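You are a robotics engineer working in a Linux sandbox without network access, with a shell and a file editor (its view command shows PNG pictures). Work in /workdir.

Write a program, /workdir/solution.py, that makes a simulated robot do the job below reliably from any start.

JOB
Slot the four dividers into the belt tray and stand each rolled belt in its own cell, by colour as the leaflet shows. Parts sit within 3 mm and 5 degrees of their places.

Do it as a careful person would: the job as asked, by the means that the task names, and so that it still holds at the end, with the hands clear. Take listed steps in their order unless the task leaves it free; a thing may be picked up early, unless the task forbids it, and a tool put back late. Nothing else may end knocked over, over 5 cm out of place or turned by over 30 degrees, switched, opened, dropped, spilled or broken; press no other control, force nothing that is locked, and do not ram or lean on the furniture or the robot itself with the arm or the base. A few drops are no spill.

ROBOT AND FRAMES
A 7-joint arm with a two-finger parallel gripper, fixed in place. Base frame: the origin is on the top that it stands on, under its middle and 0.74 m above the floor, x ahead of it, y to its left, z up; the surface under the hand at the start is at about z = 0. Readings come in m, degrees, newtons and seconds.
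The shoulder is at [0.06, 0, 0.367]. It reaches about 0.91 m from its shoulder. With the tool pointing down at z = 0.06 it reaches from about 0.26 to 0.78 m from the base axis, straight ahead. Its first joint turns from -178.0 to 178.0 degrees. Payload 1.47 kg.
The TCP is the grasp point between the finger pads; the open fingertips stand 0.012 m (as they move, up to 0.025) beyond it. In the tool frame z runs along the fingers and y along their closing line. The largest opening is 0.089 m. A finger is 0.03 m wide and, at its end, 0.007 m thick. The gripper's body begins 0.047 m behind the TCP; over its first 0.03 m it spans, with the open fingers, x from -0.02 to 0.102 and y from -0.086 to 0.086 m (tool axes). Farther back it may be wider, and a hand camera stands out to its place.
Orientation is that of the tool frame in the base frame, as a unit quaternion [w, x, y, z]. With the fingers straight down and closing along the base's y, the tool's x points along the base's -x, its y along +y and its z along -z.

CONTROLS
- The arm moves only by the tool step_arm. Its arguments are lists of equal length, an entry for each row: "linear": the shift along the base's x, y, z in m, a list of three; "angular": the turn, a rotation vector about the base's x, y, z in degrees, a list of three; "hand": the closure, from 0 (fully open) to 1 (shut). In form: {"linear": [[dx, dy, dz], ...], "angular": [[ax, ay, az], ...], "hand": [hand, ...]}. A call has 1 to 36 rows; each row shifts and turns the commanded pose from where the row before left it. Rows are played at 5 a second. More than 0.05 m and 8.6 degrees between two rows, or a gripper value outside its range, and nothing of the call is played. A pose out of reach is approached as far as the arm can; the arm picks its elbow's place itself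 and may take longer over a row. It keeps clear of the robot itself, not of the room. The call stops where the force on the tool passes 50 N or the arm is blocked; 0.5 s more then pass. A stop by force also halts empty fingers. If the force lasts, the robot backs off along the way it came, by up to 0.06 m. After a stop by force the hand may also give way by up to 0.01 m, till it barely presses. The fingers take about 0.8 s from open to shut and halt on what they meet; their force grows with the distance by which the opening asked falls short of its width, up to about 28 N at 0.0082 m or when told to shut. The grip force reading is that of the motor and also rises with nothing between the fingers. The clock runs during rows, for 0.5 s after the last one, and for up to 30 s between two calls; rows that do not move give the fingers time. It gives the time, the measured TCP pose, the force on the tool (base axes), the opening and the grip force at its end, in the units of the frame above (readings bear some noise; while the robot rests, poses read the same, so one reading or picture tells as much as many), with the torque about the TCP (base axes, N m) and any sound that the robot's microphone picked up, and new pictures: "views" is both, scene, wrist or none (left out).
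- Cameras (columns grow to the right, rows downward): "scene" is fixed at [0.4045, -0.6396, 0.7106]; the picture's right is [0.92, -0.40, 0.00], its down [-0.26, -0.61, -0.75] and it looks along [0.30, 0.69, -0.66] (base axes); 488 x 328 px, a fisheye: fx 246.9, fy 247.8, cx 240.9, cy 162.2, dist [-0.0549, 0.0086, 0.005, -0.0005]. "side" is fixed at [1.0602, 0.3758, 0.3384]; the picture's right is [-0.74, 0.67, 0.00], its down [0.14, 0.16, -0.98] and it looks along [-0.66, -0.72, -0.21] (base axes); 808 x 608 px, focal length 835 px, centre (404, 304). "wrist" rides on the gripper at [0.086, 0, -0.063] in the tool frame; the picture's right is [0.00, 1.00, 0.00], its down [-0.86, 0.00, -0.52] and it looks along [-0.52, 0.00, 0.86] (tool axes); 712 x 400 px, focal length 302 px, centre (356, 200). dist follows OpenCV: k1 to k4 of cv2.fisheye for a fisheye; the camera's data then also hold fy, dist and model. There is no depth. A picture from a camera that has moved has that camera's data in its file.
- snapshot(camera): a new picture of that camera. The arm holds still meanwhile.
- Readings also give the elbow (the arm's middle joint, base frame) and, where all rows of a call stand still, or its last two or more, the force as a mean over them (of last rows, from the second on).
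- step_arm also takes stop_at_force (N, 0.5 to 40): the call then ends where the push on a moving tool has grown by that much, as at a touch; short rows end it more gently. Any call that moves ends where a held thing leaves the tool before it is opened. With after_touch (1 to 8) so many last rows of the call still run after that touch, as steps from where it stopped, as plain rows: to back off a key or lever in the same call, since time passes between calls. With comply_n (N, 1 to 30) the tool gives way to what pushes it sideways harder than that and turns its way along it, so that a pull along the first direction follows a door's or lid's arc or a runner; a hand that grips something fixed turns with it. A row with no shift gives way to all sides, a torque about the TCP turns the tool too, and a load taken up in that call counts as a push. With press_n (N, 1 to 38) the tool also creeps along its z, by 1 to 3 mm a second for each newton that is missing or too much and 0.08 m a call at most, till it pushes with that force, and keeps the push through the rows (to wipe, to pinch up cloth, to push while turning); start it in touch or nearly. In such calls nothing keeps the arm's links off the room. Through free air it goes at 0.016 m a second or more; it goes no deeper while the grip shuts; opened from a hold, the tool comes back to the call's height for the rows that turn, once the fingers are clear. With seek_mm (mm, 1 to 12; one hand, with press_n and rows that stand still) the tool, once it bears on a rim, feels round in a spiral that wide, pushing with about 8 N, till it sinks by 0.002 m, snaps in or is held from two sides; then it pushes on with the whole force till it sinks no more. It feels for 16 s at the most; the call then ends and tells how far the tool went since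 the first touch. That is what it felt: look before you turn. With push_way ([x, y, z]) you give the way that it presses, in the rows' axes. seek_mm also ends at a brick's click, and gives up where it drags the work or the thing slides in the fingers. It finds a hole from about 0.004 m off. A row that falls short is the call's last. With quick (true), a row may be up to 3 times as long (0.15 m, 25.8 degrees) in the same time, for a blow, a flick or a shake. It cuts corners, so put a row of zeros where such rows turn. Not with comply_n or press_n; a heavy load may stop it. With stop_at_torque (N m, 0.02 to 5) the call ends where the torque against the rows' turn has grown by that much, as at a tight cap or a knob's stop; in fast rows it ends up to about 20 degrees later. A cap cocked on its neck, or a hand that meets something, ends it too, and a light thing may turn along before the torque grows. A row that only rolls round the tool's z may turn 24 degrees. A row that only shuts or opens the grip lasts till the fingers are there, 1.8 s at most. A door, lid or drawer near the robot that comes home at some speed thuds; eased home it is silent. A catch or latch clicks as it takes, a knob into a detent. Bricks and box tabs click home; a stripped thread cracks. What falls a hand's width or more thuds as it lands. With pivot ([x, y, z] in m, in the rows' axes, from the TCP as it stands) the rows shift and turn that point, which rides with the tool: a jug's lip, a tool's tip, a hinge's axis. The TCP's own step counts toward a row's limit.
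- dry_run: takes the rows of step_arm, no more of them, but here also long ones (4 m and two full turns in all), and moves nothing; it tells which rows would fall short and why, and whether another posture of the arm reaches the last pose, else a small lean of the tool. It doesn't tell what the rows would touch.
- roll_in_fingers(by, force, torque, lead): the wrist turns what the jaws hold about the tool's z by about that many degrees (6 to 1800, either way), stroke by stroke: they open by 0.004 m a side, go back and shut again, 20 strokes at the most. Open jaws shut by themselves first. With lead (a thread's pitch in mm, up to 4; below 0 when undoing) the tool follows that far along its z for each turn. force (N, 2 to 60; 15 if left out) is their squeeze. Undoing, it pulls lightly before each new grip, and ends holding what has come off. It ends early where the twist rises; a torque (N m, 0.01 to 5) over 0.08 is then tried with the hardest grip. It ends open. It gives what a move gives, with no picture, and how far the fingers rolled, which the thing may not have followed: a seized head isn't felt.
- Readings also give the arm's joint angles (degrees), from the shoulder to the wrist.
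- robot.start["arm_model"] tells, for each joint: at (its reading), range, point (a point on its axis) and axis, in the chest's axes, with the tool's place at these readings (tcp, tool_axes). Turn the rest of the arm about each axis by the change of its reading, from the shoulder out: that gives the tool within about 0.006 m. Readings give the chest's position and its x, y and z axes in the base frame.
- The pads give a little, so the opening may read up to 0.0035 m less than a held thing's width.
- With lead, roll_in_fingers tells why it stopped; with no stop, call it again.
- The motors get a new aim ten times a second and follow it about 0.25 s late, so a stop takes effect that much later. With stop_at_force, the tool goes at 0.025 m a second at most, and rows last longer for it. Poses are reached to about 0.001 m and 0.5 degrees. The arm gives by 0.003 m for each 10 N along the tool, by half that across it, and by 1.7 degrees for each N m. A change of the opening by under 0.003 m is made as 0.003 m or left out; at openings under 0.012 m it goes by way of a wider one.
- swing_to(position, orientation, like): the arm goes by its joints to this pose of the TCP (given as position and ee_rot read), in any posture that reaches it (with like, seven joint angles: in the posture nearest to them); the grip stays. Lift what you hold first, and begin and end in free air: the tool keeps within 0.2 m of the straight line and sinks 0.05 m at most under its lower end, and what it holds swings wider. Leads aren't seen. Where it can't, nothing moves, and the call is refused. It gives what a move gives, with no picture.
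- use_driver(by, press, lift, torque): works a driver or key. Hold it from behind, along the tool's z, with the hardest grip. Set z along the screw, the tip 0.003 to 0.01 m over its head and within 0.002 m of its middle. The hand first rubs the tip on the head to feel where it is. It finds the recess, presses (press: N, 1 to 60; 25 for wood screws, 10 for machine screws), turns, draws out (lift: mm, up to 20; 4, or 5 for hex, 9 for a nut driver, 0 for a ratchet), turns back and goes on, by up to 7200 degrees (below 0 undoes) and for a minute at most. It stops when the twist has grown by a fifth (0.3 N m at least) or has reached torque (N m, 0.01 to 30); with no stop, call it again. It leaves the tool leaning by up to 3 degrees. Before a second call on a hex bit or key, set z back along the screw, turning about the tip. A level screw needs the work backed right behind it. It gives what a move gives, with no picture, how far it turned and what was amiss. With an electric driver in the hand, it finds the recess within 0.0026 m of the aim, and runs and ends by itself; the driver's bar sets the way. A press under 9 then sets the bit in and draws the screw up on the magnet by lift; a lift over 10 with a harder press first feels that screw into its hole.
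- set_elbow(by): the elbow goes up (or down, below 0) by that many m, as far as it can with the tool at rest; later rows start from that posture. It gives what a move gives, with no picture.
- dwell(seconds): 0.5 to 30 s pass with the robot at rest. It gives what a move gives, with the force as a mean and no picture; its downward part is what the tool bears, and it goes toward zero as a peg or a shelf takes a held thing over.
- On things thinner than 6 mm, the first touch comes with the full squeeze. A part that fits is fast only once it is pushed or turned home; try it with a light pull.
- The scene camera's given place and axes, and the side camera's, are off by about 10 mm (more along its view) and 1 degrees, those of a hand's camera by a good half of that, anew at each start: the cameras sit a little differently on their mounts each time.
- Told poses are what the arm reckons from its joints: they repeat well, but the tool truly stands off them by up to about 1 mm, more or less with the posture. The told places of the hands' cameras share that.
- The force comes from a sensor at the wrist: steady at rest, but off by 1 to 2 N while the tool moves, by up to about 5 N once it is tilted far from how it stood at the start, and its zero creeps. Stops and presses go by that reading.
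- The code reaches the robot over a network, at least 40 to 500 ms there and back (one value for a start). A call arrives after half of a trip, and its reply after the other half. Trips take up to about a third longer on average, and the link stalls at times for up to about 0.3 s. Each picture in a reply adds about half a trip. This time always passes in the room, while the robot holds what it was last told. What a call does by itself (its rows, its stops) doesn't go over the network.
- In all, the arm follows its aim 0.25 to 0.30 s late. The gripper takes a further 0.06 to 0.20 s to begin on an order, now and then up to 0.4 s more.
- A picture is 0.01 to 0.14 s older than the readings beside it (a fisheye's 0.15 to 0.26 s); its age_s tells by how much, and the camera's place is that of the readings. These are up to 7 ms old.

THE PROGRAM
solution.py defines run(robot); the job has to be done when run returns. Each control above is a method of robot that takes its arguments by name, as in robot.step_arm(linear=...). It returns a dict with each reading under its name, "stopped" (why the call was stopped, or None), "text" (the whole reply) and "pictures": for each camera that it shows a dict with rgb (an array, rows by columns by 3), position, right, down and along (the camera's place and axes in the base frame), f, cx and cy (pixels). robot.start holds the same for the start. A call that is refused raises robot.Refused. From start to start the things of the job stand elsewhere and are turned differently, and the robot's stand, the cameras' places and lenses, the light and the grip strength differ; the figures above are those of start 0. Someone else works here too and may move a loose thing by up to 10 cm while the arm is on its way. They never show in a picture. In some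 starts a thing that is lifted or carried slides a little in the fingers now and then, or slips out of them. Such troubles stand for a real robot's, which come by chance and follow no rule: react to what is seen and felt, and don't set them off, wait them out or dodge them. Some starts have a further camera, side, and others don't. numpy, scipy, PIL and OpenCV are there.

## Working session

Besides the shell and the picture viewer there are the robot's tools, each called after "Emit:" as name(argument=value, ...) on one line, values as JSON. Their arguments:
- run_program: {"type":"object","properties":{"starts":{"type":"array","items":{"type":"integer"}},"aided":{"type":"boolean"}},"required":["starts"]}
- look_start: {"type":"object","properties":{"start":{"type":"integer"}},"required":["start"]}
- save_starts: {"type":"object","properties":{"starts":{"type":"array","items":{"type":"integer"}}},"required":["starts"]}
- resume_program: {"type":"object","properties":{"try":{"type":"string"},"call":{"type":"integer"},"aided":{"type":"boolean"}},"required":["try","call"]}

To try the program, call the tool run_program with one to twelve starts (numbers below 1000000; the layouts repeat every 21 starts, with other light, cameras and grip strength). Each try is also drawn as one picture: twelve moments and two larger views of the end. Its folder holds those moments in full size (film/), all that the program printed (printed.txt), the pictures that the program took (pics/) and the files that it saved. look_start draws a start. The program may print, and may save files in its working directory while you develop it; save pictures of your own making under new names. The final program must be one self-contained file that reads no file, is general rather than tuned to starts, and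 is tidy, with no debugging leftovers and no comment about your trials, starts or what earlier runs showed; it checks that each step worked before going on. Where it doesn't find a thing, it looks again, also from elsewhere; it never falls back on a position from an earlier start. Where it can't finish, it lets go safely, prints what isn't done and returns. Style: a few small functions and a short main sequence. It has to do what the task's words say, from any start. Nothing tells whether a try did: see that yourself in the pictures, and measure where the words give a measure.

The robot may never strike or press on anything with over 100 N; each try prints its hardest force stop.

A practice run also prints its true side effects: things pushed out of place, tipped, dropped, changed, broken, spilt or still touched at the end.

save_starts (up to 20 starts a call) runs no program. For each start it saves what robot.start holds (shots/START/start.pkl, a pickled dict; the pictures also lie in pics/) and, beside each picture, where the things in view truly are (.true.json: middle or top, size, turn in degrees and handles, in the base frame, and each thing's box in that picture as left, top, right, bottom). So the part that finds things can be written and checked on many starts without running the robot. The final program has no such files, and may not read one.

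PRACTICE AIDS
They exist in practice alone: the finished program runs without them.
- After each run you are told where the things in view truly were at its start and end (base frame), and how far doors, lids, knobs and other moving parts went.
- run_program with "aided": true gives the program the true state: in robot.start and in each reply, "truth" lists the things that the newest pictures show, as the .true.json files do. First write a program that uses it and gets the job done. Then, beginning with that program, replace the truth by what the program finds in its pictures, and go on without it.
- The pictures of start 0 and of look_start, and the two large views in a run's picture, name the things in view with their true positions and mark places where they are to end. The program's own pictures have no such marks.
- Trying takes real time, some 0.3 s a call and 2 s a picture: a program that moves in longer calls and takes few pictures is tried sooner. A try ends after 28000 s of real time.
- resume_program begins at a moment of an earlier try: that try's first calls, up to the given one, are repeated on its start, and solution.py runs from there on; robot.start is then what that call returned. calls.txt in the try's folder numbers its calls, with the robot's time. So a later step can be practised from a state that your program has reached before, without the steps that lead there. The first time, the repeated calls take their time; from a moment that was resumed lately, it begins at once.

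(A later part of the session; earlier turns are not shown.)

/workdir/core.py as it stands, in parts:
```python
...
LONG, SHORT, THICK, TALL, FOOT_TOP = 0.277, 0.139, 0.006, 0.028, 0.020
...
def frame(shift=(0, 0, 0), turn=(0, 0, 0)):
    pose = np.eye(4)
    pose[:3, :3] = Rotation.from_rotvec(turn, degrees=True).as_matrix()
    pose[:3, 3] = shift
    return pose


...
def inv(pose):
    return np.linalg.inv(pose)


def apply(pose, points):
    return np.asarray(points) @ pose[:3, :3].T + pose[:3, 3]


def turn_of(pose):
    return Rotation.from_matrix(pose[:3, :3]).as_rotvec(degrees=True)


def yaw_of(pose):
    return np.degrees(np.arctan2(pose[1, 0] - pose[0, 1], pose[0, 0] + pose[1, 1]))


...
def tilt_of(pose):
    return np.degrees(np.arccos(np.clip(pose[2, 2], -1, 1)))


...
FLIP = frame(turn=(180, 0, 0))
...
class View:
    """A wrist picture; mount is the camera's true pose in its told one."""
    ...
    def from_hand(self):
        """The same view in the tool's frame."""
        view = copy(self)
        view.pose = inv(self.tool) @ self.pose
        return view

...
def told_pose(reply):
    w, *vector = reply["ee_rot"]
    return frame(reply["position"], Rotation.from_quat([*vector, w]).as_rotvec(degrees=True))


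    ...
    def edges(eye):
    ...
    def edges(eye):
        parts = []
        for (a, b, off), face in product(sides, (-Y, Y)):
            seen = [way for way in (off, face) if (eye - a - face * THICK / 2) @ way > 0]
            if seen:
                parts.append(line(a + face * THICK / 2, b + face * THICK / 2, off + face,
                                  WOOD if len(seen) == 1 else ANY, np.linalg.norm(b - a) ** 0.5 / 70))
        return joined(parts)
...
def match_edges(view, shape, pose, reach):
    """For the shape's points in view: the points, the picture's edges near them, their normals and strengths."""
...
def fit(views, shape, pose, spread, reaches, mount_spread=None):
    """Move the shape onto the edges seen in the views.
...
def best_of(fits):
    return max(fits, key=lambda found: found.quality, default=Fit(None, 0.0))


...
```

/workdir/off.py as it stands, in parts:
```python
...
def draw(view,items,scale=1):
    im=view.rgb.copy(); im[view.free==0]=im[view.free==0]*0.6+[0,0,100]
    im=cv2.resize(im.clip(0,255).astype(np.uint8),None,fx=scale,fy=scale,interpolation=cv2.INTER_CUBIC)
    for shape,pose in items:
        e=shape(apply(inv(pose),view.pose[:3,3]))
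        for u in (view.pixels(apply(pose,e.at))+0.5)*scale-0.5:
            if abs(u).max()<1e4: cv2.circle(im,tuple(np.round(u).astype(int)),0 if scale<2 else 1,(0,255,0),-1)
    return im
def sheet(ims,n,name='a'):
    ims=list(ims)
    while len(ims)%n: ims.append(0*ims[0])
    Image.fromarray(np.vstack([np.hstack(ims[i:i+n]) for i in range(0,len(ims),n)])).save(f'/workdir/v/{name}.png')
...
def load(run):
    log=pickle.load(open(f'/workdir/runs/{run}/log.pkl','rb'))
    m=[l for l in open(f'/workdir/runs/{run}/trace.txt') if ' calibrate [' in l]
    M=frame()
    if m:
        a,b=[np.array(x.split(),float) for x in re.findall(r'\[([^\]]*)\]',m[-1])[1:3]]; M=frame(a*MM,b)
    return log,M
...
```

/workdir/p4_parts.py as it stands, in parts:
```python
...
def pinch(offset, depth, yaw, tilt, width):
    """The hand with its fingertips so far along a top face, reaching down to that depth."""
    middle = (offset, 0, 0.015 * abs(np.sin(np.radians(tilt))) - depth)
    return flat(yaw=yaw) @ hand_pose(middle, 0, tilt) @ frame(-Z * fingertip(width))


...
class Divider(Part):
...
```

```bash
cd /workdir; head -22 runs/019_start399/trace.txt | cut -c1-220; echo ....; grep -n "" runs/019_start400/trace.txt | sed -n '20,112p' | cut -c1-210
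```

```text
  2     5s   unwind [2.4, -23.4, -0.4, 137.0, 0.0, 41.3, 0.1]
  3     6s find_tray [422.1 -261.1 0.0 y179.6 t0.0]
 17    25s calibrate [419.9 -255.9 0.0 y180.0 t0.0] [-3.81 -0.43 -5.64] [-0.34 -0.31 -0.26]
 21    39s leaflet [0.2 34.2 0.0 y0.0 t0.0] ['pur', 'bro', 'red', 'yel', 'whi', 'gre', 'blu']
 21    39s stock lon[  0 140] lef[-190   89] mid[-240   89] rig[-290   89] pur[204  35] bro[-292  -74] red[178 132] yel[241 -54] whi[282 140] gre[314  47] blu[-195  -85]
 21    39s   WILL DROP after 0.14 of 0.2
 21    39s == PART long divider 
 25    61s   measure long divider [0.4 140.4 39.0 y-180.0 t0.0] q0.93
 25    61s   plans 4 (0.0 w6 [-6.5 0.0 11.0 y-0.0 t15.0] l0 -> [0.0 0.0 45.0 y180.0 t0.0])
 29    68s   hover d [-0.27  0.03  0.  ] [ 0.    0.   -0.01] q0.87
 31    71s     play True 6 dz 0.5 [-0.5, 0.2, 0.1] [-0.03, -0.07, -0.01] 
 33    74s   picked w 0.0061 [-0.2, 0.0, -0.5] [-61.2, 29.4, 11.2, 123.2, 18.7, 19.3, -69.3]
 36    77s     play False  dz 14.6 [-0.7, -0.1, 0.0] [0.01, -0.1, -0.01] stopped in row 1: the held thing left the tool (de
 36    77s   TROUBLE in check_grip : the long divider slipped out
 40    82s   tray True [420.2 -256.1 0.1 y180.0 t0.0] q0.90
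 40    82s == PART long divider astray
 44    92s   sight [7.0 82.3 29.9 y-179.9 t0.0]
 56   117s   PIN True 4 [19.0 80.2 38.9 y-179.8 t0.6]  q0.72 TRUE d[ 0.1 -0.2  0. ] tilt 0 yaw 0
 56   117s   plans 0
 56   117s   TROUBLE in travel : the hand can't get there
 56   117s == PART long divider 
 59   137s   measure long divider [19.1 80.3 38.9 y-179.8 t0.0] q0.86
....
20: 53   114s     play False 3 dz 3.2 [0.0, -0.1, -0.3] [0.02, -0.01, 0.0] stopped in row 9: the force on the tool changed by
21: 58   119s   in_hand d [0.3  0.01 0.11] [0.   4.38 0.15] q0.72
22: 58   119s   tray True [255.6 370.3 -0.0 y-90.0 t0.0] q0.86
23: 62   125s   settle [ 0.13 -0.28 -0.32]
24: 63   128s     play True 3 dz 0.5 [0.0, 0.6, 0.0] [-0.07, 0.01, 0.02] 
25: 64   131s     play False 8 dz 4.6 [0.0, -0.1, -0.1] [0.01, 0.01, 0.01] stopped in row 14: the force on the tool changed b
26: 67   135s   tray True [255.6 370.2 -0.1 y-89.9 t0.0] q0.82
27: 67   135s   measure long divider [0.0 0.0 45.1 y180.0 t0.0] q0.80
28: 75   146s   tray True [255.8 370.3 0.1 y-89.9 t0.0] q0.78
29: 75   146s   inspect long divider [ 0.39 -0.15  0.82] [ 0.   -0.41 -0.07] ok
30: 75   146s   WILL DROP after 0.186 of 0.211
31: 75   146s == PART left short divider 
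32: 79   151s   measure left short divider [-189.9 90.0 38.9 y90.0 t0.0] q0.59
33: 79   151s   plans 4 (0.0 w6 [17.5 0.0 11.0 y-0.0 t15.0] l0 -> [-69.0 0.0 45.0 y90.0 t0.0])
34: 86   164s   hover d [-0.29 -0.71  0.  ] [ 0.    0.   -0.03] q0.74
35: 88   168s     play True 6 dz 0.2 [0.2, 0.1, 0.3] [-0.02, 0.03, -0.01] 
36: 90   171s   picked w 0.006 [0.3, 0.0, 0.0] [90.1, 50.8, -30.7, 92.0, 16.3, 37.5, 58.1]
37: 93   174s     play False  dz -0.3 [0.6, 0.2, 0.3] [-0.03, 0.09, -0.01] stopped in row 1: the held thing left the tool (de
38: 93   174s   TROUBLE in check_grip : the left short divider slipped out
39: 98   180s   tray True [255.3 370.2 0.1 y-89.9 t0.0] q0.80
40: 98   180s == PART left short divider astray
41:102   184s   sight [-115.0 7.8 29.9 y86.6 t0.0]
42:113   207s   PIN True 4 [-109.3 0.4 73.8 y89.6 t0.1] astray q0.61 TRUE d[0.5 0.4 0.9] tilt 0 yaw 90
43:113   207s   plans 4 (0.0 w6 [17.5 0.0 11.0 y-0.0 t15.0] l0 -> [-69.0 0.0 45.0 y90.0 t0.0]) (0.0 w6 [-17.5 -0.0 11.0 y180.0 t15.0] l0 -> [-69.0 0.0 45.0 y-90.0 t0.0])
44:118   231s     play True 6 dz 0.3 [-0.1, 0.0, 0.2] [0.0, -0.01, -0.01] 
45:120   234s   picked w 0.006 [-0.1, 0.1, 0.0] [98.7, 28.2, -29.4, 121.2, -2.0, 29.3, 74.8]
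46:125   238s   in_hand d [ 0.01 -0.22 -0.01] [-0.01  0.04 -0.1 ] q0.69
47:125   238s   tray True [255.3 370.0 -0.1 y-89.9 t0.0] q0.73
48:129   244s   settle [-0.44  0.5   0.19]
49:130   246s     play True 3 dz 0.4 [0.0, 0.1, -0.1] [-0.02, -0.01, -0.01] 
50:131   250s     play False 8 dz 4.3 [-0.2, -0.1, 0.0] [-0.03, -0.02, -0.02] stopped in row 14: the force on the tool changed b
51:134   254s   tray True [255.3 370.2 0.0 y-90.0 t0.0] q0.73
52:134   254s   measure left short divider [-69.1 0.4 45.0 y89.9 t0.0] q0.59
53:134   254s   WILL DROP after 0.122 of 0.317
54:134   254s == PART middle short divider 
55:138   258s   measure middle short divider [-239.7 89.8 39.0 y90.2 t0.0] q0.60
56:138   258s   plans 4 (0.0 w6 [17.5 0.0 11.0 y-0.0 t15.0] l0 -> [0.0 0.0 45.0 y90.0 t0.0])
57:143   267s   hover d [ 0.33 -0.49  0.  ] [ 0.    0.   -0.08] q0.76
58:145   271s     play True 6 dz 0.1 [0.1, 0.3, 0.4] [-0.04, 0.02, -0.02] 
59:147   274s   picked w 0.006 [-0.2, 0.3, -0.2] [64.2, 54.5, 4.2, 75.3, -23.9, 46.7, 82.3]
60:150   277s     play False  dz 13.6 [0.1, 0.1, 0.1] [-0.01, 0.02, -0.01] stopped in row 1: the held thing left the tool (de
61:150   277s   TROUBLE in check_grip : the middle short divider slipped out
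62:154   282s   tray True [255.3 370.2 0.0 y-89.9 t0.0] q0.80
63:154   282s == PART middle short divider astray
64:158   286s   sight [-193.2 68.5 30.0 y94.1 t0.0]
65:169   310s   PIN True 4 [-190.1 65.9 40.2 y90.1 t0.6]  q0.62 TRUE d[-0.   0.2  1.2] tilt 0 yaw 90
66:169   310s   plans 4 (0.0 w6 [17.5 0.0 11.0 y-0.0 t15.0] l0 -> [0.0 0.0 45.0 y90.0 t0.0])
67:174   331s   hover d [ 0.18 -0.7   0.  ] [ 0.   -0.   -0.04] q0.74
68:176   335s     play True 6 dz 0.5 [-0.3, 0.2, 0.0] [-0.02, -0.05, -0.02] 
69:178   338s   picked w 0.006 [0.1, 0.1, -0.4] [82.3, 45.7, -18.1, 94.5, -2.6, 36.6, 71.8]
70:183   343s   in_hand d [ 0.08 -0.11 -0.01] [0.01 0.05 0.01] q0.69
71:183   343s   tray True [255.1 370.2 -0.0 y-89.9 t0.0] q0.68
72:184   345s   settle [0.22 0.03 0.68]
73:185   347s     play True 3 dz 0.9 [0.0, 0.0, -0.1] [0.0, 0.0, -0.01] 
74:186   351s     play False 8 dz 4.8 [0.5, 0.0, 0.6] [0.02, 0.08, -0.03] stopped in row 14: the force on the tool changed b
75:189   354s   tray True [255.2 370.4 0.1 y-89.9 t0.0] q0.73
76:189   354s   measure middle short divider [-0.1 0.1 44.9 y90.0 t0.0] q0.59
77:189   354s   WILL DROP after 0.188 of 0.43
78:189   354s == PART right short divider 
79:193   360s   measure right short divider [-288.9 90.4 38.9 y90.1 t0.0] q0.62
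80:193   360s   plans 4 (0.0 w6 [17.5 0.0 11.0 y-0.0 t15.0] l0 -> [69.0 0.0 45.0 y90.0 t0.0])
81:200   368s   hover d [-0.07 -0.15  0.  ] [ 0.    0.   -0.07] q0.70
82:202   372s     play True 6 dz -0.1 [-0.1, 0.0, 0.2] [0.01, -0.01, 0.0] 
83:204   375s   picked w 0.006 [0.0, 0.1, -0.1] [72.3, 66.9, -6.6, 52.6, -9.4, 56.1, 74.8]
84:207   380s     play False  dz 13.2 [0.1, 0.2, 0.1] [-0.01, 0.01, 0.0] stopped in row 1: the held thing left the tool (de
85:207   380s   TROUBLE in check_grip : the right short divider slipped out
86:211   384s   tray True [255.2 370.4 0.2 y-90.0 t0.0] q0.80
87:211   384s == PART right short divider astray
88:215   389s   sight [-152.1 41.4 29.8 y92.4 t0.0]
89:226   410s   PIN True 4 [-149.9 38.8 39.8 y89.3 t0.3]  q0.64 TRUE d[-0.2  0.2  1.1] tilt 0 yaw 89
90:226   410s   plans 4 (16.1 w6 [62.6 0.0 16.0 y0.0 t0.0] l18 -> [-198.9 -165.7 27.8 y180.0 t0.0])
91:231   429s   hover d [ 0.74 -0.94  0.  ] [ 0.    0.   -0.11] q0.74
92:233   433s     play True 6 dz 0.9 [0.3, 0.0, 0.0] [0.02, 0.04, 0.02] 
93:235   436s   picked w 0.006 [0.0, 0.3, -0.1] [58.2, 34.9, 1.0, 113.2, 27.7, 18.7, 34.5]
94:235   436s   PUT DOWN 1 [-198.9 -165.7 27.8 y180.0 t0.0]
95:238   444s     play False 6 dz 8.1 [0.1, 0.1, 1.2] [-0.12, 0.0, 0.0] stopped in row 17: the force on the tool changed b
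96:240   447s   TROUBLE in put_home : the right short divider isn't in its place yet
97:240   447s == PART right short divider 
98:244   453s   measure right short divider [-202.5 -166.3 38.8 y179.5 t0.0] q0.82
99:244   453s   plans 4 (0.0 w6 [17.5 0.0 11.0 y-0.0 t15.0] l0 -> [69.0 0.0 45.0 y90.0 t0.0])
100:251   462s   hover d [-2.67 -0.38  0.  ] [0.   0.   0.02] q0.76
101:253   466s     play True 6 dz 0.3 [0.1, 0.5, -0.2] [-0.06, 0.01, 0.01] 
102:255   469s   picked w 0.006 [0.2, 0.1, 0.0] [91.3, 35.2, -3.7, 114.7, 9.3, 15.2, -9.9]
103:260   476s   in_hand d [ 0.66 -0.18  4.81] [-0.   13.9  -0.05] q0.92
104:260   476s   tray True [254.9 366.9 0.4 y-90.5 t0.0] q0.69
105:261   479s   settle [ 0.04 -0.22  0.61]
106:262   481s     play False 3 dz 5.4 [-0.2, 0.4, 0.6] [-0.02, -0.06, -0.02] stopped in row 7: the force on the tool changed by
107:267   487s   in_hand d [ 0.73 -0.14  0.  ] [-0.   -0.   -0.04] q0.88
108:267   487s   tray False [254.9 366.9 0.4 y-90.5 t0.0] q0.12
109:271   491s   in_hand d [0.15 0.03 0.02] [ 0.   -0.01  0.02] q0.82
110:271   491s   tray False [254.9 366.9 0.4 y-90.5 t0.0] q0.12
111:271   491s   TROUBLE in sight_in : the right short divider and the tray aren't to be seen together
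112:271   491s   PUT DOWN 7 [-3.4 102.5 38.6 y0.5 t0.0]
```

```bash
cd /workdir && cat > tr.py <<'EOF'
from off import *
# tr.py RUN FROM TO KEY... : calls with the truth of the named things
run,a,b=sys.argv[1],int(sys.argv[2]),int(sys.argv[3]); log,M=load(run)
for i in range(a,b+1):
    n,k,r=log[i]
    if n=='dry_run': continue
    T=told_pose(r); s='%d %s n%d [%.0f %.0f %.0f y%.0f t%.0f] w%.1f F%s %s'%(i,n[:6],len(k.get('hand',[])),*(T[:3,3]*1000),yaw_of(T@FLIP),tilt_of(T@FLIP),r['gripper_width']*1000,r['ft_force'],(r.get('stopped') or '')[:40])
    if r.get('pictures'): s+=' '+' '.join('%s%s y%s t%s'%(t['name'][:5],(np.array(t['centre'])*1000).astype(int),t['yaw'],t['tilt']) for t in r.get('truth',[]) if any(q in t['name'] for q in sys.argv[4:]))
    print(s)
EOF
python3 tr.py 019_start400 244 285 tray short | cut -c1-330; sed -n '113,135p' runs/019_start400/trace.txt | cut -c1-200
```

```text
244 step_a n1 [117 540 122 y135 t31] w21.9 F[0.2, 0.0, -0.3]  short[256 436  31] y-1.0 t0 short[255 367  31] y-1.0 t0 short[ 88 568  14] y89.0 t0 belt [255 367  28] y-91.0 t0
245 step_a n2 [118 540 180 y135 t31] w21.9 F[0.0, 0.3, -0.5] 
246 set_el n0 [118 540 180 y135 t31] w21.9 F[0.1, 0.0, -0.3] 
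247 set_el n0 [117 541 180 y135 t31] w21.9 F[0.0, 0.0, -0.1] 
248 set_el n0 [117 540 180 y135 t31] w21.9 F[0.2, 0.0, -0.1] 
250 step_a n12 [89 590 100 y90 t15] w21.9 F[-0.2, -0.3, 0.2] 
251 step_a n1 [89 590 100 y90 t15] w21.9 F[0.2, 0.0, 0.2]  short[256 436  31] y-1.0 t0 short[255 367  31] y-1.0 t0 short[ 88 568  14] y89.0 t0 belt [255 367  28] y-91.0 t0
252 step_a n1 [89 588 100 y90 t15] w21.9 F[0.3, 0.0, 0.3] 
253 step_a n10 [89 587 50 y90 t15] w21.9 F[0.1, 0.5, -0.2] 
254 step_a n1 [89 587 50 y90 t15] w6.0 F[0.1, 0.2, 0.3] 
255 step_a n6 [89 587 101 y90 t15] w6.0 F[0.2, 0.1, 0.0] 
257 step_a n16 [228 301 106 y1 t15] w6.0 F[-0.1, 0.4, 0.2] 
258 step_a n1 [228 301 106 y1 t15] w6.0 F[0.2, 0.2, 0.1]  short[256 436  31] y-1.0 t0 short[255 367  31] y-1.0 t0 short[209 301  70] y1.0 t1 belt [255 367  28] y-91.0 t0
259 step_a n2 [253 300 106 y0 t15] w6.0 F[0.3, 0.0, -0.1] 
260 step_a n1 [253 300 106 y0 t15] w6.0 F[0.2, 0.0, 0.0]  short[256 436  31] y-1.0 t0 short[255 367  31] y-1.0 t0 short[235 301  70] y0.0 t1 belt [255 367  28] y-91.0 t0
261 step_a n4 [269 298 92 y-0 t29] w6.0 F[-0.5, 0.1, 1.4] 
262 step_a n8 [269 298 85 y-0 t29] w6.0 F[-0.2, 0.4, 0.6] stopped in row 7: the force on the tool 
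263 step_a n3 [269 297 106 y-0 t29] w6.0 F[0.2, 0.2, -0.1] 
264 step_a n3 [226 298 106 y-1 t29] w6.0 F[1.7, -0.1, 0.5] 
265 step_a n1 [225 298 106 y-1 t29] w6.0 F[2.6, 0.6, 0.7]  short[240 424  31] y-11.0 t0 short[227 357  31] y-11.0 t0 short[215 298  68] y-1.0 t11 belt [227 357  28] y-101.0 t0
266 step_a n2 [249 298 105 y-1 t29] w6.0 F[0.1, 0.3, -0.2] 
267 step_a n1 [249 298 105 y-1 t29] w6.0 F[0.1, 0.4, -0.2]  short[240 424  31] y-11.0 t0 short[227 357  31] y-11.0 t0 short[239 298  67] y-1.0 t11 belt [227 357  28] y-101.0 t0
268 step_a n2 [225 298 106 y-1 t29] w6.0 F[2.8, -0.2, 0.7] 
269 step_a n1 [224 298 105 y-1 t29] w6.0 F[2.5, 0.0, 0.4]  short[240 424  31] y-11.0 t0 short[227 357  31] y-11.0 t0 short[214 298  67] y-1.0 t11 belt [226 357  28] y-101.0 t0
270 step_a n2 [248 298 106 y-1 t29] w6.0 F[0.1, 0.3, 0.1] 
271 step_a n1 [248 298 106 y-1 t29] w6.0 F[-0.1, 0.3, 0.1]  short[240 424  31] y-11.0 t0 short[227 357  31] y-11.0 t0 short[238 298  67] y-1.0 t11 belt [226 357  28] y-101.0 t0
273 step_a n20 [358 354 79 y-90 t29] w6.0 F[0.1, 0.2, 0.2] 
274 step_a n24 [358 355 60 y-90 t29] w6.0 F[0.1, 0.1, 1.6] stopped in row 12: the force on the tool
275 step_a n1 [358 355 60 y-90 t29] w21.9 F[0.2, 0.2, 0.7] 
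276 step_a n4 [358 355 111 y-90 t29] w21.9 F[0.1, 0.5, 0.1] 
277 step_a n2 [358 354 180 y-90 t29] w21.9 F[0.0, 0.3, 0.2] 
278 set_el n0 [358 355 180 y-90 t29] w21.9 F[0.2, 0.1, 0.3] 
279 set_el n0 [358 356 180 y-90 t29] w21.9 F[0.0, -0.1, 0.2] 
281 step_a n11 [226 396 201 y-45 t31] w21.9 F[0.0, 0.2, 0.1] 
282 step_a n1 [226 396 201 y-45 t31] w21.9 F[0.1, 0.2, 0.1]  short[240 424  31] y-11.0 t0 short[227 357  31] y-11.0 t0 short[357 367  25] y-90.0 t0 belt [226 357  28] y-101.0 t0
283 step_a n3 [226 395 301 y-45 t31] w21.9 F[0.0, 0.2, -0.2] 
284 swing_ n0 [271 398 400 y62 t25] w21.9 F[0.3, 0.3, -0.1] 
285 step_a n1 [271 398 400 y62 t25] w21.9 F[0.1, 0.3, -0.1]  short[240 424  31] y-11.0 t0 short[227 357  31] y-11.0 t0 short[357 367  25] y-90.0 t0 belt [226 357  28] y-101.0 t0
274   500s     play False 6 dz 28.3 [0.1, 0.1, 1.6] [-0.01, -0.01, -0.01] stopped in row 12: the force on the tool changed b
282   510s   tray False [254.9 366.9 0.4 y-90.5 t0.0] q0.15
284   516s   unwind [60.8, -23.5, 1.2, 137.0, 0.7, 41.4, -0.4]
285   516s find_tray [227.1 357.1 0.0 y-100.7 t0.0]
285   516s == PART right short divider 
288   522s   measure right short divider [-34.9 127.2 39.0 y10.9 t0.0] q0.62
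288   522s   plans 4 (0.0 w6 [17.5 0.0 11.0 y-0.0 t15.0] l0 -> [69.0 0.0 45.0 y90.0 t0.0])
292   533s   hover d [ 0.04 -0.87  0.  ] [ 0.    0.   -0.09] q0.71
294   537s     play True 6 dz 0.4 [0.2, 0.4, 0.5] [-0.02, 0.03, -0.01] 
296   540s   picked w 0.006 [0.2, 0.2, 0.0] [109.1, 51.1, -60.2, 116.4, 42.5, 56.2, 114.6]
301   548s   in_hand d [-0.34 -0.22  0.01] [-0.01  0.03 -0.11] q0.81
301   548s   tray True [226.5 356.6 0.2 y-100.7 t0.0] q0.67
305   554s   settle [-0.53  0.07  0.13]
306   556s     play True 3 dz 0.7 [0.1, 0.1, -0.2] [-0.02, -0.01, -0.01] 
307   560s     play False 8 dz 2.6 [0.0, 0.1, 1.5] [-0.01, 0.06, 0.0] stopped in row 14: the force on the tool changed b
310   563s   tray True [226.5 356.6 0.1 y-100.6 t0.0] q0.74
310   563s   measure right short divider [68.8 0.2 44.9 y89.8 t0.0] q0.57
319   575s   tray True [227.0 356.6 -0.0 y-100.7 t0.0] q0.76
319   575s   inspect long divider [ 0.29 -0.25  0.17] [ 0.02 -0.25 -0.03] ok
319   575s   inspect left short divider [ 0.48 -0.02  0.6 ] [-0.02  0.02  0.05] ok
319   575s   inspect middle short divider [0.21 0.08 0.8 ] [-0.03 -0.15  0.  ] ok
319   575s   inspect right short divider [0.32 0.13 0.27] [-0.01  0.22 -0.08] ok
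319   575s == PART purple belt 
```

```bash
cd /workdir && cat > t39.py <<'EOF'
from off import *
log,M=load('019_start400'); views=[View(log[i][2],M) for i in (258,260)]
p=Divider('s',SHORT,0,90); grasp=pinch(0.024,0.017,0,15,THICK)
V=[v.from_hand() for v in views]; pads=frame(apply(grasp,0.015*Z)); edges=p.edges(apply(grasp,V[0].pose[:3,3]))
st=fit(V,lambda e:edges,inv(grasp),p.give,(6,4,3,3)); print('steady',st.quality,(grasp@st.pose)[:3,3]*1000,turn_of(grasp@st.pose))
fs=[]
for sag,swing in product((0,0.004,0.008),range(-8,9,4)):
    f=fit(V,lambda e:edges,inv(grasp)@pads@frame(-sag*Z,swing*grasp[:3,1])@inv(pads),p.slide,(8,5,3,3)); fs.append(f)
    print(sag,swing,'%.2f'%f.quality,(grasp@f.pose)[:3,3]*1000,turn_of(grasp@f.pose),[len(match_edges(v,lambda e:edges,f.pose,3)[0]) for v in V])
b=best_of(fs)
sheet([draw(v,[(lambda e:edges,f.pose)],2)[:640,450:970] for f in (st,b) for v in V][:3],3)
EOF
python3 t39.py
```

```text
steady 0.5736589676968011 [-0.07 -0.09 -0.02] [ 0.01  0.   -0.02]
0 -8 0.92 [ 0.66 -0.18  4.79] [-0.   13.89 -0.05] [54, 54]
0 -4 0.79 [ 0.47 -0.19 -1.45] [0.16 3.06 0.03] [54, 54]
0 0 0.79 [ 0.23 -0.19 -2.6 ] [0.18 2.81 0.05] [54, 54]
0 4 0.80 [ 0.03 -0.2  -3.46] [0.19 2.72 0.06] [54, 54]
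0 8 0.59 [-0.94 -0.1  -2.55] [ 0.05 -2.48 -0.02] [52, 52]
0.004 -8 0.80 [ 0.36 -0.19 -1.92] [0.17 3.12 0.04] [54, 54]
0.004 -4 0.79 [ 0.1  -0.2  -2.99] [0.19 3.03 0.06] [54, 54]
0.004 0 0.79 [-0.15 -0.2  -4.18] [0.19 2.76 0.07] [54, 54]
0.004 4 0.82 [-0.38 -0.19 -5.33] [0.2  2.46 0.08] [54, 54]
0.004 8 0.61 [-1.37 -0.14 -4.57] [ 0.11 -2.68  0.  ] [52, 52]
0.008 -8 0.82 [-0.04 -0.2  -3.82] [0.19 2.87 0.06] [54, 54]
0.008 -4 0.80 [-0.27 -0.19 -4.73] [0.2  2.79 0.08] [54, 54]
0.008 0 0.80 [-0.53 -0.17 -5.94] [0.19 2.57 0.08] [54, 54]
0.008 4 0.82 [-0.8  -0.14 -7.3 ] [0.18 2.24 0.08] [54, 54]
0.008 8 0.81 [-1.07 -0.11 -8.56] [0.16 1.98 0.07] [54, 54]
```

View /workdir/v/a.png

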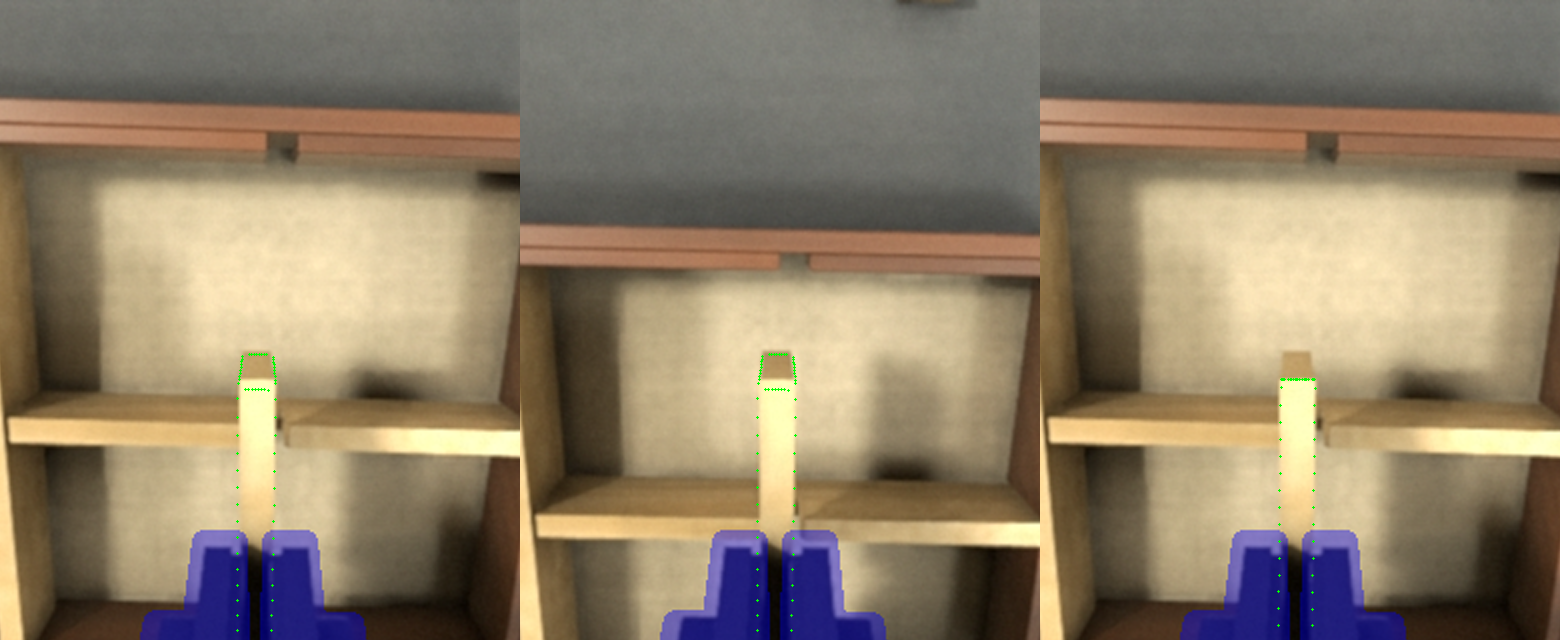

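```bash
cd /workdir && f(){ grep -E "PART.*astray|TROUBLE|PIN|PUT|sight|plans [0-9] \((1[0-9]|[2-9])|plans 0|OFF|travel took|SHORT" runs/$1/trace.txt | cut -c1-${2:-170}; }; f 019_start404 | tail -n +4
```

```text
126   206s   PIN True 4 [-243.2 96.0 39.9 y90.0 t7.2] astray q0.77 TRUE d[-0.   0.   0.9] tilt 8 yaw 90
126   206s   plans 4 (2.0 w6 [-34.6 0.0 12.0 y-0.0 t25.0] l0 -> [0.0 0.0 45.0 y90.0 t0.0]) (9.5 w6 [-24.0 -0.0 8.0 y180.0 t0.0] l8 -> [0.0 0.0 45.0 y-90.0 t0.0])
151   260s   plans 3 (6.0 w6 [-34.6 0.0 12.0 y-0.0 t25.0] l4 -> [69.0 0.0 45.0 y90.0 t0.0])
197   325s   TROUBLE in slot_in : the right short divider doesn't go in
197   325s   PUT DOWN 3 [1.4 101.6 38.5 y-0.3 t0.0]
254   414s   TROUBLE in check_grip : the purple belt slipped out
259   420s == PART purple belt astray
265   432s   sight [89.9 41.3 30.0 y90.9 t0.0]
277   451s   PIN True 4 [72.5 38.6 45.0 y-144.8 t89.6] astray q0.70 TRUE d[-0.   0.3  2.9] tilt 90 yaw -90
277   451s   plans 2 (10.7 w47 [-22.0 19.1 -17.5 y-41.0 t90.0] l0 -> [-99.7 -166.8 27.0 y179.7 t90.0]) (10.7 w47 [-22.0 19.1 -17.5 y139.0 t90.0] l0 -> [1.8 100.6 37.1 y-4
284   492s   PUT DOWN 1 [-99.7 -166.8 27.0 y179.7 t90.0]
289   502s   TROUBLE in put_home : the purple belt isn't in its place yet
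289   502s == PART purple belt astray
293   508s   sight [-79.8 -170.7 30.0 y-95.6 t0.0]
305   526s   PIN True 4 [-99.2 -174.2 21.8 y143.4 t90.3] astray q0.73 TRUE d[-2.4 -0.7  0.9] tilt 90 yaw 90
305   526s   plans 3 (8.4 w47 [-19.4 -6.7 -9.2 y19.0 t68.0] l0 -> [0.3 -167.4 35.0 y89.7 t0.0]) (10.6 w47 [-26.9 -1.9 -6.6 y4.0 t68.0] l0 -> [0.3 -167.4 35.0 y89.7 t0.0])
312   548s   PUT DOWN 1 [0.3 -167.4 35.0 y89.7 t0.0]
317   557s   TROUBLE in put_home : the purple belt isn't in its place yet
330   576s   TROUBLE in pick_up : the fingers missed the purple belt
377   648s   TROUBLE in check_grip : the brown belt slipped out
381   653s == PART brown belt astray
385   658s   sight [-229.2 -19.7 29.9 y144.4 t0.0]
399   680s   PIN True 4 [-229.7 -19.2 45.6 y144.5 t0.2]  q0.79 TRUE d[-2.4 -0.8 -0.8] tilt 0 yaw 145
409   709s   TROUBLE in check_grip : the brown belt slipped out
413   714s == PART brown belt astray
417   722s   sight [-187.5 -8.5 30.2 y-179.6 t0.0]
429   742s   PIN True 4 [-185.9 -9.7 46.1 y-179.8 t0.3]  q0.79 TRUE d[-0.8 -2.2 -0.6] tilt 0 yaw 180
440   770s   TROUBLE in check_grip : the brown belt slipped out
444   775s == PART brown belt astray
448   784s   sight [-167.8 -2.1 30.2 y-120.7 t0.0]
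459   804s   PIN True 4 [-167.2 -5.7 45.8 y-169.9 t0.7]  q0.82 TRUE d[-0.4 -2.1 -0.9] tilt 0 yaw -170
493   872s   TROUBLE in check_grip : the red belt slipped out
497   877s == PART red belt astray
501   884s   sight [194.9 125.5 30.0 y-159.2 t0.0]
511   901s   PIN True 4 [197.4 125.3 45.9 y-159.6 t0.6]  q0.81 TRUE d[ 0.1 -1.7 -0.7] tilt 0 yaw -159
543   959s   TROUBLE in check_grip : the yellow belt slipped out
547   962s == PART yellow belt astray
554   975s   sight [92.8 38.1 30.0 y-56.4 t0.0]
565   993s   PIN True 4 [96.4 40.5 52.0 y-57.3 t0.1]  q0.84 TRUE d[ 2.5  0.6 -0.5] tilt 0 yaw -56
565   993s   plans 4 (3.7 w47 [0.0 0.0 17.9 y-71.0 t0.0] l0 -> [103.5 34.5 61.0 y-61.0 t0.0])
645  1134s   TROUBLE in check_grip : the blue belt slipped out
649  1140s == PART blue belt astray
653  1148s   sight [-193.2 15.1 30.2 y87.5 t0.0]
664  1166s   PIN True 4 [-208.9 14.9 34.5 y86.4 t90.2] astray q0.67 TRUE d[-2.4  0.3 -0.6] tilt 90 yaw 89
664  1166s   plans 4 (6.9 w47 [1.1 -16.1 -17.5 y94.0 t90.0] l0 -> [-200.2 -166.2 27.2 y89.6 t90.0]) (7.0 w47 [-3.1 -15.8 -17.5 y79.0 t90.0] l0 -> [-200.2 -166.2 27.2 y89.
672  1209s   PUT DOWN 1 [-200.2 -166.2 27.2 y89.6 t90.0]
677  1218s   TROUBLE in put_home : the blue belt isn't in its place yet
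677  1218s == PART blue belt astray
681  1226s   sight [-184.2 -162.9 30.2 y92.4 t0.0]
695  1246s   PIN True 4 [-200.3 -164.0 22.1 y98.0 t90.3] astray q0.72 TRUE d[-2. -0. -1.] tilt 90 yaw 89
695  1246s   plans 2 (8.7 w47 [-3.9 -20.1 -9.2 y79.0 t68.0] l0 -> [-0.2 -167.6 35.2 y-0.4 t0.0]) (8.7 w47 [-9.0 -18.4 -9.2 y64.0 t68.0] l0 -> [-0.2 -167.6 35.2 y-0.4 t0.0
703  1270s   PUT DOWN 1 [-0.2 -167.6 35.2 y-0.4 t0.0]
705  1275s   TROUBLE in check_grip : the blue belt slipped out
705  1275s   TROUBLE in put_home : the blue belt isn't in its place yet
705  1275s == PART blue belt astray
713  1283s   sight [13.9 -190.1 30.2 y13.1 t0.0]
724  1300s   PIN True 4 [15.0 -190.9 34.6 y12.7 t0.4]  q0.79 TRUE d[ 0.   1.9 -1.1] tilt 0 yaw 11
749  1348s   inspect purple belt [-2.03  1.65  0.15] [-0.13  0.36  2.16] OFF
749  1348s   inspect yellow belt [-1.23 -0.3  -0.02] [ 0.38  0.03 -4.52] OFF
753  1352s   plans 4 (2.9 w47 [0.0 0.0 17.9 y-26.0 t0.0] l0 -> [-103.5 34.5 61.0 y-61.0 t0.0])
773  1379s   plans 4 (2.9 w47 [0.0 0.0 17.9 y-26.0 t0.0] l0 -> [103.5 34.5 61.0 y-61.0 t0.0])
797  1414s   inspect long divider [-1.1  -0.24  1.67] [0.1  0.24 0.07] OFF
802  1419s   plans 0
803  1421s   TROUBLE in travel : the hand can't get there
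806  1424s   plans 0
807  1426s   TROUBLE in travel : the hand can't get there
810  1428s   plans 0
811  1431s   TROUBLE in travel : the hand can't get there
814  1433s   plans 0
815  1435s   TROUBLE in travel : the hand can't get there
818  1437s   plans 0
819  1439s   TROUBLE in travel : the hand can't get there
822  1442s   plans 0
823  1444s   TROUBLE in travel : the hand can't get there
```

```bash
cd /workdir && g(){ awk -v a=$2 -v b=$3 '$1>=a && $1<=b' runs/$1/trace.txt | cut -c1-${4:-170}; }; g 019_start404 151 230; echo; g 019_start404 310 345; echo; g 019_start404 699 705;  python3 tr.py 019_start404 699 707 blue | cut -c1-200
```

```text
151   260s   measure right short divider [-289.2 91.1 38.9 y90.1 t0.0] q0.81
151   260s   plans 3 (6.0 w6 [-34.6 0.0 12.0 y-0.0 t25.0] l4 -> [69.0 0.0 45.0 y90.0 t0.0])
156   269s   hover d [-0.14 -0.07  0.  ] [ 0.    0.   -0.07] q0.89
158   273s     play True 6 dz 0.9 [-0.3, 0.3, 0.2] [-0.02, -0.03, -0.01] 
160   276s   picked w 0.0061 [-0.4, -0.2, -0.2] [90.6, 75.9, -34.2, 46.3, 11.1, 53.6, 77.9]
165   282s   in_hand d [-0.37 -0.43  4.47] [ 0.01 -3.97 -0.3 ] q0.91
165   282s   tray True [254.6 420.5 0.4 y-89.8 t0.0] q0.77
166   284s   settle [-0.    0.21  0.01]
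167   286s     play False 3 dz 1.6 [0.5, -0.6, -0.2] [0.02, -0.04, 0.01] stopped in row 9: the force on the tool changed by
172   291s   in_hand d [-0.32 -0.03 -0.04] [-0.    0.03 -0.06] q0.83
172   291s   tray True [254.7 420.8 0.5 y-89.8 t0.0] q0.75
176   297s   settle [-0.18  0.29  0.74]
177   298s     play False 3 dz 7.6 [-0.5, 0.3, -0.6] [-0.04, -0.06, -0.01] stopped in row 6: the force on the tool changed by
182   304s   in_hand d [ 0.43  0.15 -2.97] [-0.03  7.25  0.26] q0.98
182   304s   tray True [255.6 420.7 0.5 y-89.6 t0.0] q0.75
185   309s   settle [-0.03 -0.1   0.43]
186   312s     play False 3 dz 5.5 [-0.4, 0.3, -0.2] [-0.08, -0.08, -0.04] stopped in row 8: the force on the tool changed by
191   316s   in_hand d [-0.    0.03  0.03] [ 0.   -0.01  0.06] q0.97
191   316s   tray True [255.5 420.6 0.5 y-89.6 t0.0] q0.77
195   322s   settle [-0.01  0.6   0.95]
196   324s     play False 3 dz 5.3 [-0.7, 0.0, -0.1] [0.0, -0.08, 0.0] stopped in row 8: the force on the tool changed by
197   325s   TROUBLE in slot_in : the right short divider doesn't go in
197   325s   PUT DOWN 3 [1.4 101.6 38.5 y-0.3 t0.0]
200   334s     play False 6 dz 20.4 [-1.1, -1.1, 0.3] [0.07, -0.08, 0.07] stopped in row 16: the force on the tool changed b
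207   342s   tray True [255.8 420.9 -0.1 y-89.5 t0.0] q0.86
207   342s == PART right short divider 
210   345s   measure right short divider [2.4 101.6 39.1 y0.3 t0.0] q0.74
210   345s   plans 4 (0.0 w6 [17.5 0.0 11.0 y-0.0 t15.0] l0 -> [69.0 0.0 45.0 y90.0 t0.0])
214   352s   hover d [-0.25 -0.39  0.  ] [ 0.    0.   -0.47] q0.78
216   356s     play True 6 dz -0.6 [-0.6, -0.3, -0.4] [0.04, -0.08, 0.02] 
218   359s   picked w 0.0061 [-0.2, -0.5, -0.5] [66.7, 34.8, -11.1, 108.1, -2.6, 50.3, 148.4]
223   365s   in_hand d [-0.38 -0.09  0.03] [ 0.   -0.01 -0.03] q0.96
223   365s   tray True [255.7 420.6 0.3 y-89.5 t0.0] q0.71
225   368s   settle [-0.01 -0.06 -0.04]
226   370s     play True 3 dz 0.3 [0.0, -0.5, -0.3] [0.07, -0.01, 0.01] 
227   374s     play True 8 dz 2.2 [-1.4, -2.6, 5.0] [0.04, -0.22, -0.08] 
230   378s   tray True [255.9 420.7 0.8 y-89.4 t0.0] q0.79
230   378s   measure right short divider [69.1 -0.4 44.2 y90.0 t0.0] q0.81

310   544s     play True 6 dz -0.5 [-0.1, -0.3, 0.1] [0.04, -0.01, 0.02] 
312   548s   picked w 0.049 [-0.2, -0.7, -1.6] [87.7, 45.4, 8.4, 91.3, -21.7, 70.1, 20.1]
312   548s   PUT DOWN 1 [0.3 -167.4 35.0 y89.7 t0.0]
315   555s     play False 6 dz 23.4 [-0.8, 0.4, 0.7] [-0.01, -0.1, -0.1] stopped in row 10: the force on the tool changed b
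317   557s   TROUBLE in put_home : the purple belt isn't in its place yet
317   557s == PART purple belt 
321   561s   measure purple belt [0.2 -167.3 35.0 y93.7 t0.0] q0.89
321   561s   plans 4 (0.0 w47 [0.0 0.0 9.1 y-26.0 t0.0] l0 -> [-103.5 34.5 61.0 y-61.0 t0.0])
325   569s   hover d [-0.17  0.23 -0.33] [ 0.01 -0.08  0.04] q0.76
327   572s     play True 6 dz -0.2 [-0.1, -0.9, 0.2] [0.13, 0.0, 0.0] 
330   576s   TROUBLE in pick_up : the fingers missed the purple belt
330   576s == PART purple belt 
334   581s   measure purple belt None q0.00
341   588s   measure purple belt [-88.6 -198.4 35.0 y94.9 t0.0] q0.89
341   588s   plans 4 (0.0 w47 [0.0 0.0 9.1 y-26.0 t0.0] l0 -> [-103.5 34.5 61.0 y-61.0 t0.0])
345   596s   hover d [ 0.01  0.13 -0.35] [-0.07 -0.03 -0.04] q0.75

701  1266s     play True 6 dz 0.0 [0.3, -0.5, 0.1] [0.08, 0.05, -0.01] 
703  1270s   picked w 0.0504 [-0.1, -0.5, -0.8] [94.4, 69.0, -13.6, 47.0, 8.9, 87.3, -5.2]
703  1270s   PUT DOWN 1 [-0.2 -167.6 35.2 y-0.4 t0.0]
705  1275s     play False  dz 44.0 [0.1, 0.1, -0.1] [-0.01, 0.01, -0.02] stopped in row 20: the held thing left the tool; t
705  1275s   TROUBLE in check_grip : the blue belt slipped out
705  1275s   TROUBLE in put_home : the blue belt isn't in its place yet
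705  1275s == PART blue belt astray
699 step_a n21 [87 611 93 y90 t23] w60.8 F[0.2, -0.5, 0.0] 
700 step_a n1 [87 610 92 y90 t23] w60.8 F[0.2, -0.7, -0.6] 
701 step_a n11 [90 610 42 y90 t23] w60.8 F[0.3, -0.5, 0.1] 
702 step_a n1 [90 610 42 y90 t23] w50.4 F[0.3, -0.2, -0.1] 
703 step_a n5 [89 610 92 y90 t23] w50.4 F[-0.1, -0.5, -0.8] 
705 step_a n24 [72 446 100 y2 t60] w10.1 F[0.1, 0.1, -0.1] stopped in row 20: the held thing left t
706 step_a n1 [72 446 100 y2 t60] w60.8 F[0.1, 0.4, -0.2] 
707 step_a n3 [71 445 180 y2 t60] w60.8 F[0.1, 0.4, -0.1] 
```

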